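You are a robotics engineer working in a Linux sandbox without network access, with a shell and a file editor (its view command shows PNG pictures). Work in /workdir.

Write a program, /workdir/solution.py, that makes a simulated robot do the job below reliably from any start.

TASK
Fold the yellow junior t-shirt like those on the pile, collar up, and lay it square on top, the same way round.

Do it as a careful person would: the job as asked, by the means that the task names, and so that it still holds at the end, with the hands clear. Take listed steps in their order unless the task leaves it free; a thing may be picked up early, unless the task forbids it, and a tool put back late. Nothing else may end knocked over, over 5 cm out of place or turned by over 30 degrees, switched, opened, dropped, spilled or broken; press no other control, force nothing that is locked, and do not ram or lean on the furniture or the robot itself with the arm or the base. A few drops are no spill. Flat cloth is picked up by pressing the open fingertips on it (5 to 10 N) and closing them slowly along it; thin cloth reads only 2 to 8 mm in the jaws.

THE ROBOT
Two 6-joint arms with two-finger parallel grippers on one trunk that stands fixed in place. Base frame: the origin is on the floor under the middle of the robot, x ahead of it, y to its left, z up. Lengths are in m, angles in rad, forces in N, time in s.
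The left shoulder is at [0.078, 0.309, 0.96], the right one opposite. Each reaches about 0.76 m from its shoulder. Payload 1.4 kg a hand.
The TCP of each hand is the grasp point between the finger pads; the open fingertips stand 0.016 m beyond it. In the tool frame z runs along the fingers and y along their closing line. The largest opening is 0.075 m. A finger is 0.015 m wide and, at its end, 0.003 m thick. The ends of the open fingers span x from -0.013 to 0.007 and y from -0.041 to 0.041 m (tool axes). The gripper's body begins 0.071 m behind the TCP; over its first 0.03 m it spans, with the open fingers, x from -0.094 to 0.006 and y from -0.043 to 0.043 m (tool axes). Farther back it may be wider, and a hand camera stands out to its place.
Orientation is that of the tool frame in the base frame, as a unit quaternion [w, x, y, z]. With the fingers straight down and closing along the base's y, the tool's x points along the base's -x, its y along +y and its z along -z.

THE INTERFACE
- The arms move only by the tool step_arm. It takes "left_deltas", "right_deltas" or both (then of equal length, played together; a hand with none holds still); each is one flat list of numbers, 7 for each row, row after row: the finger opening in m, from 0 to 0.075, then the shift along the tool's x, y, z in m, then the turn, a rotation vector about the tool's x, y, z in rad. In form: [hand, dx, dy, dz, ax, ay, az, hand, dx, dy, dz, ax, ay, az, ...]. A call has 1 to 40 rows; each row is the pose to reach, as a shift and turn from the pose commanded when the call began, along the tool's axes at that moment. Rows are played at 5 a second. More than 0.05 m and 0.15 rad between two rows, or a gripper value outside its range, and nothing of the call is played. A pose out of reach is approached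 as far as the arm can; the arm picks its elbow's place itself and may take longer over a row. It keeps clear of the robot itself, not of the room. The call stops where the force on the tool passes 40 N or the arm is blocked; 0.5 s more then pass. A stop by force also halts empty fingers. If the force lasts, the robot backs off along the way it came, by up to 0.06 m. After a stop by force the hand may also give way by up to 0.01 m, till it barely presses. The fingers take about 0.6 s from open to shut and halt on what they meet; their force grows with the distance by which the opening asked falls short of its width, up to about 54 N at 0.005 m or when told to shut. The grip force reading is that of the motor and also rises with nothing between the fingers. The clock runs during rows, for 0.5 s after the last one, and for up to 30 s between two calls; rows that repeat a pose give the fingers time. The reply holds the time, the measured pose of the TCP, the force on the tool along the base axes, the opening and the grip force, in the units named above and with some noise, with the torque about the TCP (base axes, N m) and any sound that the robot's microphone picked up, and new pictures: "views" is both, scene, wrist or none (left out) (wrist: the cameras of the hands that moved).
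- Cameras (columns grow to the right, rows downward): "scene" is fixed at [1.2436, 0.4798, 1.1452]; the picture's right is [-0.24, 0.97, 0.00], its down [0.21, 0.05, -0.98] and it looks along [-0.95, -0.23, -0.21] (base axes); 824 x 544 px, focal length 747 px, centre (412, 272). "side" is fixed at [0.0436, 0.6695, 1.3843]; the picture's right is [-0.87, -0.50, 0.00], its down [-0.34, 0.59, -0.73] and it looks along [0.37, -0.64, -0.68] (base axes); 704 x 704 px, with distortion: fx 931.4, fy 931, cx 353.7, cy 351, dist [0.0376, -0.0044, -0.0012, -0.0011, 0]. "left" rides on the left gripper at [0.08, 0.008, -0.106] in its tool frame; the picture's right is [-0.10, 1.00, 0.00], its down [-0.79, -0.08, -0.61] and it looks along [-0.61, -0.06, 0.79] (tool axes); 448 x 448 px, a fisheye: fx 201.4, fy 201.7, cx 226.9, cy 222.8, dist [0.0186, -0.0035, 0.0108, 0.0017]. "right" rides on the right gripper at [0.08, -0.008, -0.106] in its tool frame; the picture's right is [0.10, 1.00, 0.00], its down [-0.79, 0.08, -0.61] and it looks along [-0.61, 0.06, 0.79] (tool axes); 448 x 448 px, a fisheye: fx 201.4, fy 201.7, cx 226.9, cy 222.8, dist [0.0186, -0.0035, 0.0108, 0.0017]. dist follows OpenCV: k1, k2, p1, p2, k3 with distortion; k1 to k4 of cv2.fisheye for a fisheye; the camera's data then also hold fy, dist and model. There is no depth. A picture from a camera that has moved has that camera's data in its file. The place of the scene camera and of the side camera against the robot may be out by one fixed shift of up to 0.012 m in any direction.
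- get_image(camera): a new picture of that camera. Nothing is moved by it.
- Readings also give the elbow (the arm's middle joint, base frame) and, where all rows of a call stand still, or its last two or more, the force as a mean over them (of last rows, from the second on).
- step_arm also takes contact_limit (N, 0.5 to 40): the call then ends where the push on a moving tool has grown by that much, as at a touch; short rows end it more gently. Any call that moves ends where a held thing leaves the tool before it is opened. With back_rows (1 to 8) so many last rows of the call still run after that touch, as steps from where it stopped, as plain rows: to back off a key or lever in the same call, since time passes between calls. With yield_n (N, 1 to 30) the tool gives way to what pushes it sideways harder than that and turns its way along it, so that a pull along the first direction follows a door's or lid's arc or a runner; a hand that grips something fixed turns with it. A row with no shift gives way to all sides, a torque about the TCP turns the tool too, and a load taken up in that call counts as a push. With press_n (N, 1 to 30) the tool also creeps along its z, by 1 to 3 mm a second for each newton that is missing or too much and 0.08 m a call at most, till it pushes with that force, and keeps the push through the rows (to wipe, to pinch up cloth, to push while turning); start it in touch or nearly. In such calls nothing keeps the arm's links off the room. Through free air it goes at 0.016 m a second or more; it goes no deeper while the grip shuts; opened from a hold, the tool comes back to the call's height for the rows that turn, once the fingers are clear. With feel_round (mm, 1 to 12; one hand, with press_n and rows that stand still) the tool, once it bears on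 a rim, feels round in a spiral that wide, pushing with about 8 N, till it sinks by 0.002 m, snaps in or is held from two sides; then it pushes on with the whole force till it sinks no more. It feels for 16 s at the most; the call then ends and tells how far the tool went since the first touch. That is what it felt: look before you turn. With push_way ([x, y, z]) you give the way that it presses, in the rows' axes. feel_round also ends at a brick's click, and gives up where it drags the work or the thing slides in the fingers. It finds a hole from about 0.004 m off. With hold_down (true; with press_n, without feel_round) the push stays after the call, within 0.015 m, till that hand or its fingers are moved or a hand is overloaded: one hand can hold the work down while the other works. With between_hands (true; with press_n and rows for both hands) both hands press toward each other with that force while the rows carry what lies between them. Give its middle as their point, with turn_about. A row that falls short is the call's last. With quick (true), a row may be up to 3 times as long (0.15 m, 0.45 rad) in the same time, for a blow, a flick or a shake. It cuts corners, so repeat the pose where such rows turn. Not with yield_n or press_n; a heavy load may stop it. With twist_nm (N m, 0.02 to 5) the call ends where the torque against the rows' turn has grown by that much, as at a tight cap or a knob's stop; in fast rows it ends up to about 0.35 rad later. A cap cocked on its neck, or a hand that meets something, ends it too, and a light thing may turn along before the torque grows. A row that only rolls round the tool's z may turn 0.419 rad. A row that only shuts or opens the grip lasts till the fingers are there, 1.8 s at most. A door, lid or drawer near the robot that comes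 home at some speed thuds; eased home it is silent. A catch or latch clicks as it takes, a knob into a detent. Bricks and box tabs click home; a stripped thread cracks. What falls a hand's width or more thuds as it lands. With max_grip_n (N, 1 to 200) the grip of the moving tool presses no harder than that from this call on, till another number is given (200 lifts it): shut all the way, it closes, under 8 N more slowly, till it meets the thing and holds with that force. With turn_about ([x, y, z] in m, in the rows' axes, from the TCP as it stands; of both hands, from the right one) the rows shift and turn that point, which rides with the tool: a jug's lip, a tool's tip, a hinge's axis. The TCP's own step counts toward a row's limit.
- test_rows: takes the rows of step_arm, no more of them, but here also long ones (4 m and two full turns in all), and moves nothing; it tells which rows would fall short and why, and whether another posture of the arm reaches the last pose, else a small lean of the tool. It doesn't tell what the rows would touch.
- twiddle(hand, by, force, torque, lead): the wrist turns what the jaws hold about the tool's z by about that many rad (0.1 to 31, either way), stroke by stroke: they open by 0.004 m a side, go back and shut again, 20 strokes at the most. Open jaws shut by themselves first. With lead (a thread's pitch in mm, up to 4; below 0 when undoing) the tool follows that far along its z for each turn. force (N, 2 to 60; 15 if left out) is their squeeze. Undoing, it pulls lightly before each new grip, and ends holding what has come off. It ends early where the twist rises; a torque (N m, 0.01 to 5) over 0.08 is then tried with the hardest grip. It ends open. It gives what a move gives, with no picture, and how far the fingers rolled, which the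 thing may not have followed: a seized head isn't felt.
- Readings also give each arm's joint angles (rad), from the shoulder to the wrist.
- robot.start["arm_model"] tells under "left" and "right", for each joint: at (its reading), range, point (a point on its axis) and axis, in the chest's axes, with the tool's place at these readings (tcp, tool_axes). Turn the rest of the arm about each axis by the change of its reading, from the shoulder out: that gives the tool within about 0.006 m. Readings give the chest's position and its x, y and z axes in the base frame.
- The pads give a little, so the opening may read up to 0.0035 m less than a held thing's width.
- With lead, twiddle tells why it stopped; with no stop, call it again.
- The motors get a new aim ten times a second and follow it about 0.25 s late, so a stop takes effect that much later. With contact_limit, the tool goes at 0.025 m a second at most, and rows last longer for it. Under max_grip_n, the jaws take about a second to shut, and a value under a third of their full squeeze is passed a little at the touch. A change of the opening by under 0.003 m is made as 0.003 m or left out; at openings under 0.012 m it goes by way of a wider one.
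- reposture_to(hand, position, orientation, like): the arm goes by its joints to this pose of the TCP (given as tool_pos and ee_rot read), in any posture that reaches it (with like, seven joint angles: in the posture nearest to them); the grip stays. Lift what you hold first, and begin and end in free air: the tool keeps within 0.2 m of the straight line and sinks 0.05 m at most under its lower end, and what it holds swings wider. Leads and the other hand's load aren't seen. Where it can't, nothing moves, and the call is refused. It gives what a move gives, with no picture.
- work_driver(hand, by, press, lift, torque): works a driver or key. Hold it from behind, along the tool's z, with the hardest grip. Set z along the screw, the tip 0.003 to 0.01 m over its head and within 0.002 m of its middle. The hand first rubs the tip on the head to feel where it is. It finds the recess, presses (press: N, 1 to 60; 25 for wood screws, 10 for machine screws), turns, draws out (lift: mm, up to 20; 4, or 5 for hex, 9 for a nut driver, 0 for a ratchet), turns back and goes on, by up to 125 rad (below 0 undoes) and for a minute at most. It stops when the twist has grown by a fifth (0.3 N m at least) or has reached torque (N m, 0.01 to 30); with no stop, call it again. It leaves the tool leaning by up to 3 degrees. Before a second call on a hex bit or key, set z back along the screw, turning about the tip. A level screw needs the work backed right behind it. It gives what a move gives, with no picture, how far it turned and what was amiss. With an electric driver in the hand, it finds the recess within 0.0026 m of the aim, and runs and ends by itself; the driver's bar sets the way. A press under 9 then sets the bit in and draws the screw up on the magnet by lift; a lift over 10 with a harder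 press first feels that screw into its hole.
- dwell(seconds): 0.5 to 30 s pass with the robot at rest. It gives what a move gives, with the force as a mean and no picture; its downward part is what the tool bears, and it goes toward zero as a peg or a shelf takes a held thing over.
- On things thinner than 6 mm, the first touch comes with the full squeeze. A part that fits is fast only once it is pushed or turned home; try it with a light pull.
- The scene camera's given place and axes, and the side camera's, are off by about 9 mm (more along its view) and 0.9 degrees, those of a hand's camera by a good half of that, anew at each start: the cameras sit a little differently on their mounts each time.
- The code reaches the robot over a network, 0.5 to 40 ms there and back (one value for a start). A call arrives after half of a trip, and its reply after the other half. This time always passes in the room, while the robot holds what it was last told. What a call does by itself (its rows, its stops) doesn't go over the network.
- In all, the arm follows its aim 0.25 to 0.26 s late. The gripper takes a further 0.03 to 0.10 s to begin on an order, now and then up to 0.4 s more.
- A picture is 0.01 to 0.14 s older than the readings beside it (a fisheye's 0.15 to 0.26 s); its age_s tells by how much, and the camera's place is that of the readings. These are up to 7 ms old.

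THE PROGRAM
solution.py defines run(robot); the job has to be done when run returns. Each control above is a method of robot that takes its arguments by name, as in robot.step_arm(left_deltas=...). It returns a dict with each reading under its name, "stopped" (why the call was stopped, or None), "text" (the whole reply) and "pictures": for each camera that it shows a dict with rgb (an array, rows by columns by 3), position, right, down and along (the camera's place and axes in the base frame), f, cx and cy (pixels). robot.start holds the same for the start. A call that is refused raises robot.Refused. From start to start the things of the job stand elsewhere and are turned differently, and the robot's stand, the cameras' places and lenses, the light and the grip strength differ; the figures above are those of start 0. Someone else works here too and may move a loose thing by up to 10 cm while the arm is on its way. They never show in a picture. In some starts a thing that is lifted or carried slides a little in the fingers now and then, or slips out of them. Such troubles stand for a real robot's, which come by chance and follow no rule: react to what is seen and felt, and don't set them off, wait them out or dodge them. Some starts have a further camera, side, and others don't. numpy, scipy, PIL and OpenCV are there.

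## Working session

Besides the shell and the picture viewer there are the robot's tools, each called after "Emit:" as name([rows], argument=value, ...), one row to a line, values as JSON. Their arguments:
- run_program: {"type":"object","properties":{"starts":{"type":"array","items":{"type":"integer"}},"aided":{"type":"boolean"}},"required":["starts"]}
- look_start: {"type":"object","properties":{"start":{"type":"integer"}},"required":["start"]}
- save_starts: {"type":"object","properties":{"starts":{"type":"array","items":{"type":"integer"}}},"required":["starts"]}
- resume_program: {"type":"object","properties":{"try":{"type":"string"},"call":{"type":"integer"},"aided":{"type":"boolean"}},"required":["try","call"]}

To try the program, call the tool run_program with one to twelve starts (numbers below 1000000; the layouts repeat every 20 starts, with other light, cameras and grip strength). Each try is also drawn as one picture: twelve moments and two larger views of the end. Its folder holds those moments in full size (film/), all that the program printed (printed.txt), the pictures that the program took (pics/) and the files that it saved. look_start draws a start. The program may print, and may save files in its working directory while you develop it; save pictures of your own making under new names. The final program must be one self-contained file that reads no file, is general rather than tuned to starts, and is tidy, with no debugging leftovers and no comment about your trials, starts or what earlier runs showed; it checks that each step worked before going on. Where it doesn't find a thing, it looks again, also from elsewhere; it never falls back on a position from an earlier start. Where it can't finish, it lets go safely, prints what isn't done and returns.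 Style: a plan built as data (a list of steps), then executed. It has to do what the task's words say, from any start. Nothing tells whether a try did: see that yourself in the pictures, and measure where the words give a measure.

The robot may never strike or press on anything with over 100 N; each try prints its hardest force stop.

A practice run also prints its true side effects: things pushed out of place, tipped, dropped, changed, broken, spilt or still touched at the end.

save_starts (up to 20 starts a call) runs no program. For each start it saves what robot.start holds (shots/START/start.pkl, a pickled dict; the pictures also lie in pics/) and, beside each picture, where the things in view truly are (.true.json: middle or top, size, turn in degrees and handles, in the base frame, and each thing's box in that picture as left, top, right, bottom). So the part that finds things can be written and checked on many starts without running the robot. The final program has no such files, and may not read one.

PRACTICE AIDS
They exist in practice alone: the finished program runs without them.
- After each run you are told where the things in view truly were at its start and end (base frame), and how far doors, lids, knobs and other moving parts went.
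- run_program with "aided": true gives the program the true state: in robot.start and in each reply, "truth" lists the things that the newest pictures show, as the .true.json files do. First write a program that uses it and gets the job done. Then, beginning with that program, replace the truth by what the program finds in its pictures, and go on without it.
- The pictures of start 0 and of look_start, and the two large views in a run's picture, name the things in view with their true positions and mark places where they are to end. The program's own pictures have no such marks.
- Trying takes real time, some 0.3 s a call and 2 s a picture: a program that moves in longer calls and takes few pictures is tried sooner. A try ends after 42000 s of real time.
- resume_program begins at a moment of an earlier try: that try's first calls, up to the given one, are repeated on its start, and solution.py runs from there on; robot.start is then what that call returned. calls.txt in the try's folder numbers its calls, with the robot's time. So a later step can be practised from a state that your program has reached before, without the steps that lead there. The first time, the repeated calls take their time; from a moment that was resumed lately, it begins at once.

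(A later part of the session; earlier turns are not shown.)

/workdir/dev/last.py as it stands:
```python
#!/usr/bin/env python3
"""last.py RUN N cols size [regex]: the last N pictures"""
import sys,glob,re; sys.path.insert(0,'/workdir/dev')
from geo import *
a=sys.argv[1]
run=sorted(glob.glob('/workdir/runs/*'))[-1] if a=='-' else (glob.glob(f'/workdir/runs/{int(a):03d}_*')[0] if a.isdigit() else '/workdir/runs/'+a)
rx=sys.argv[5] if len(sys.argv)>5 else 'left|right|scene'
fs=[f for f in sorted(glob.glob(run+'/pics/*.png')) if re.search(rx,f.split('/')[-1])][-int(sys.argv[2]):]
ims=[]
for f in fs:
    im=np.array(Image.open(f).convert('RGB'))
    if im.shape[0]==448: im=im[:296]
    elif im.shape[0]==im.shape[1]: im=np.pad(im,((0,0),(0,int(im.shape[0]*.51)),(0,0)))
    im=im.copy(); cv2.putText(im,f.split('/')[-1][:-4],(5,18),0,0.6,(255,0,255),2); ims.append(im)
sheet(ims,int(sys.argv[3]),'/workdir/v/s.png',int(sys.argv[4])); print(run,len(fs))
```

```bash
cd /workdir; for n in 050 051; do grep -E "!|TIGHT" runs/$n*/log.txt; tail -1 runs/$n*/log.txt;  tail -1 runs/$n*/calls.txt; done; rm -f v/s.png; python dev/last.py 50 9 3 480; cp v/s.png v/a.png; python dev/last.py 51 12 3 480
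```

```text
{'name': 'yellow junior t-shirt', 'centre': [0.473, 0.021, 0.753], 'corners': [[0.459, 0.154, 0.751], [0.348, 0.005, 0.766], [0.538, -0.136, 0.745], [0.624, 0.026, 0.743]], 'top_z': 0.784, 'own_corners': [[0.519, 0.104, 0.742], [0.613, 0.03, 0.746], [0.592, -0.101, 0.749], [0.471, 0.066, 0.741]], 'lies_open': 0.37, 'neck': [0.542, 0.113, 0.774]}
50 139.7 s step_arm
{'name': 'yellow junior t-shirt', 'centre': [0.461, 0.035, 0.755], 'corners': [[0.476, 0.149, 0.761], [0.343, 0.016, 0.773], [0.434, -0.088, 0.761], [0.597, 0.046, 0.747]], 'top_z': 0.785, 'own_corners': [[0.537, 0.089, 0.752], [0.526, 0.096, 0.743], [0.477, 0.047, 0.747], [0.505, 0.035, 0.75]], 'lies_open': 0.25, 'neck': [0.543, 0.118, 0.752]}
51 139.4 s step_arm
/workdir/runs/050_start16 9
/workdir/runs/051_start16 12
```

View /workdir/v/a.png

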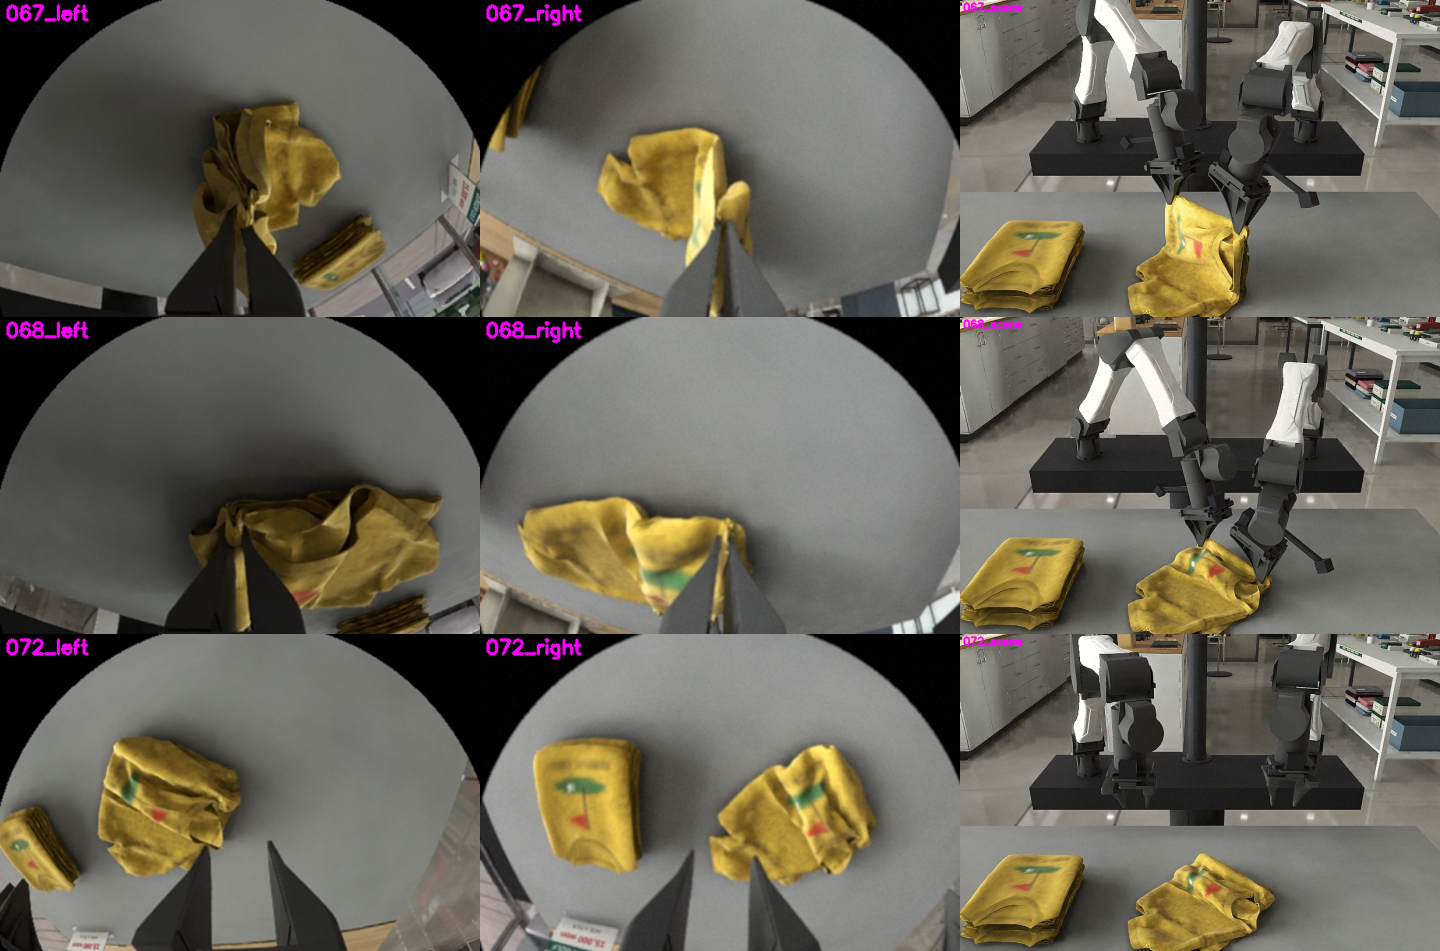

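View /workdir/v/s.png

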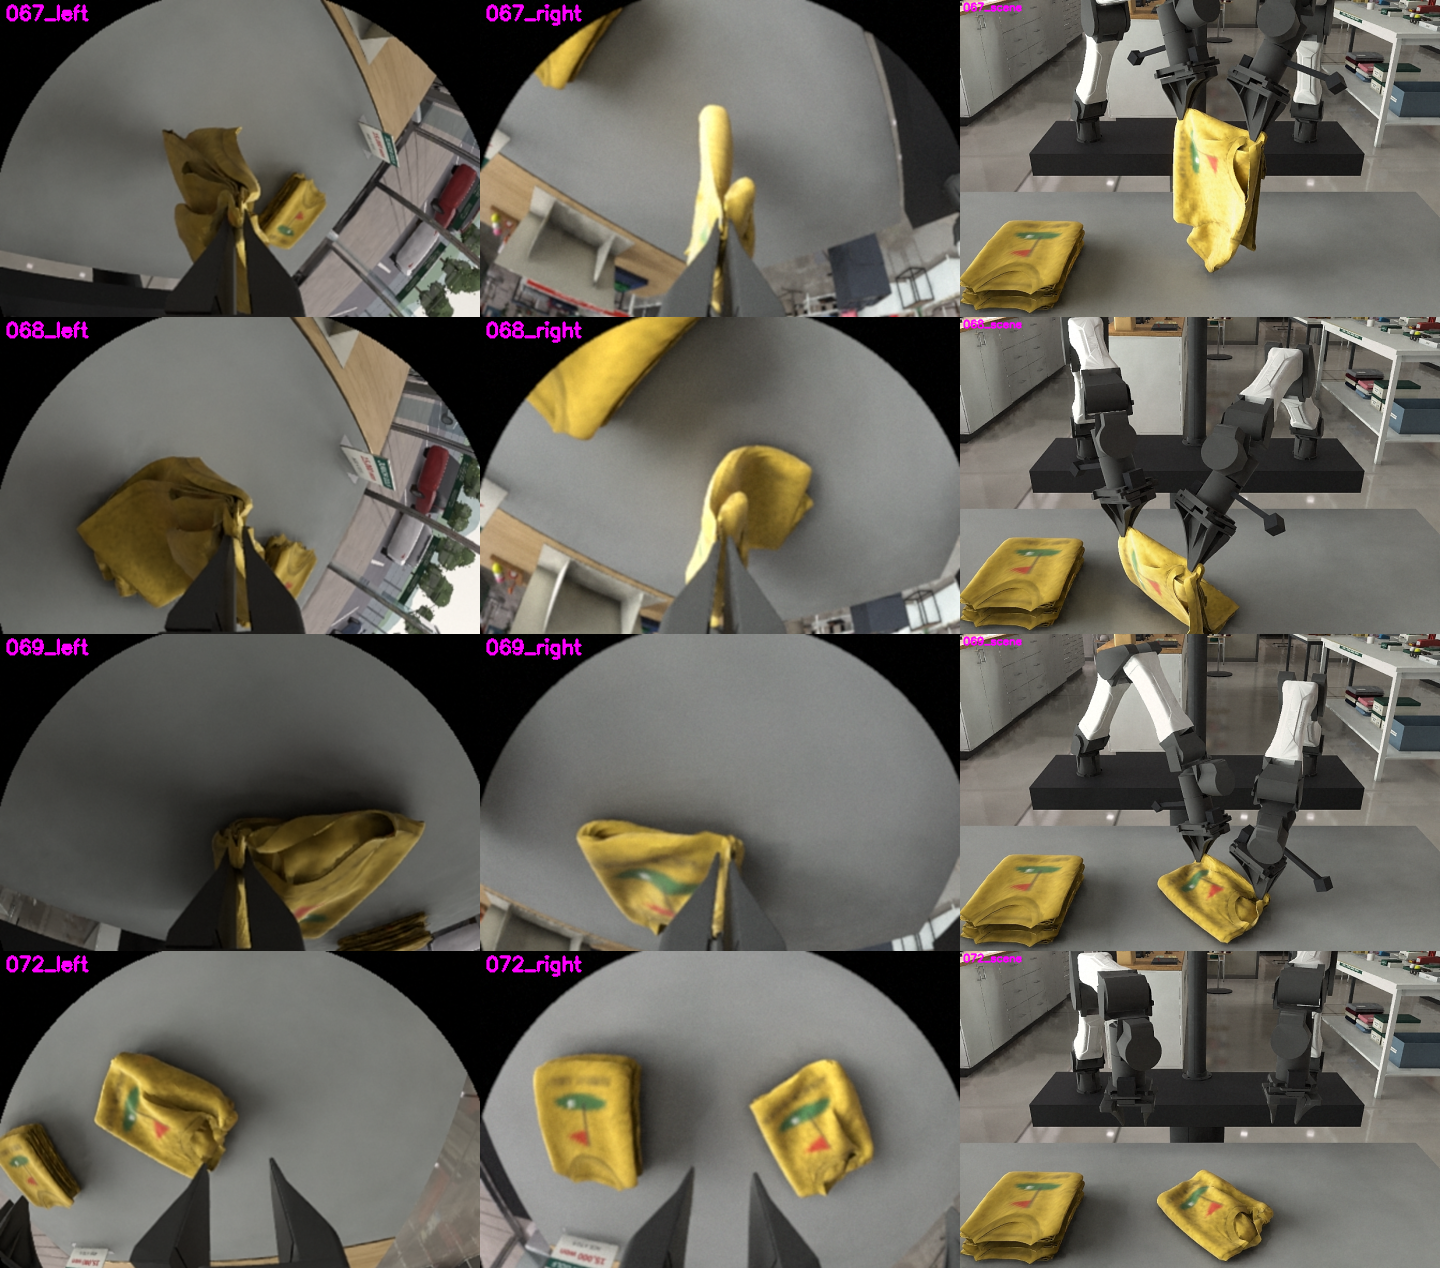

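```bash
cd /workdir; ls; ls dev; ls runs | tail -5
```

```text
dev
pics
runs
shots
solution.py
start0
v
__pycache__
arm.py
ba_009_start16.pkl
ba_009_start3.pkl
ba_009_start9.pkl
cal.py
cal2.py
fitclash.py
fitclash2.py
fx.py
geo.py
last.py
lay.py
multi.py
show.py
stiff.py
top.py
047_start16
048_start16
049_start16
050_start16
051_start16
```

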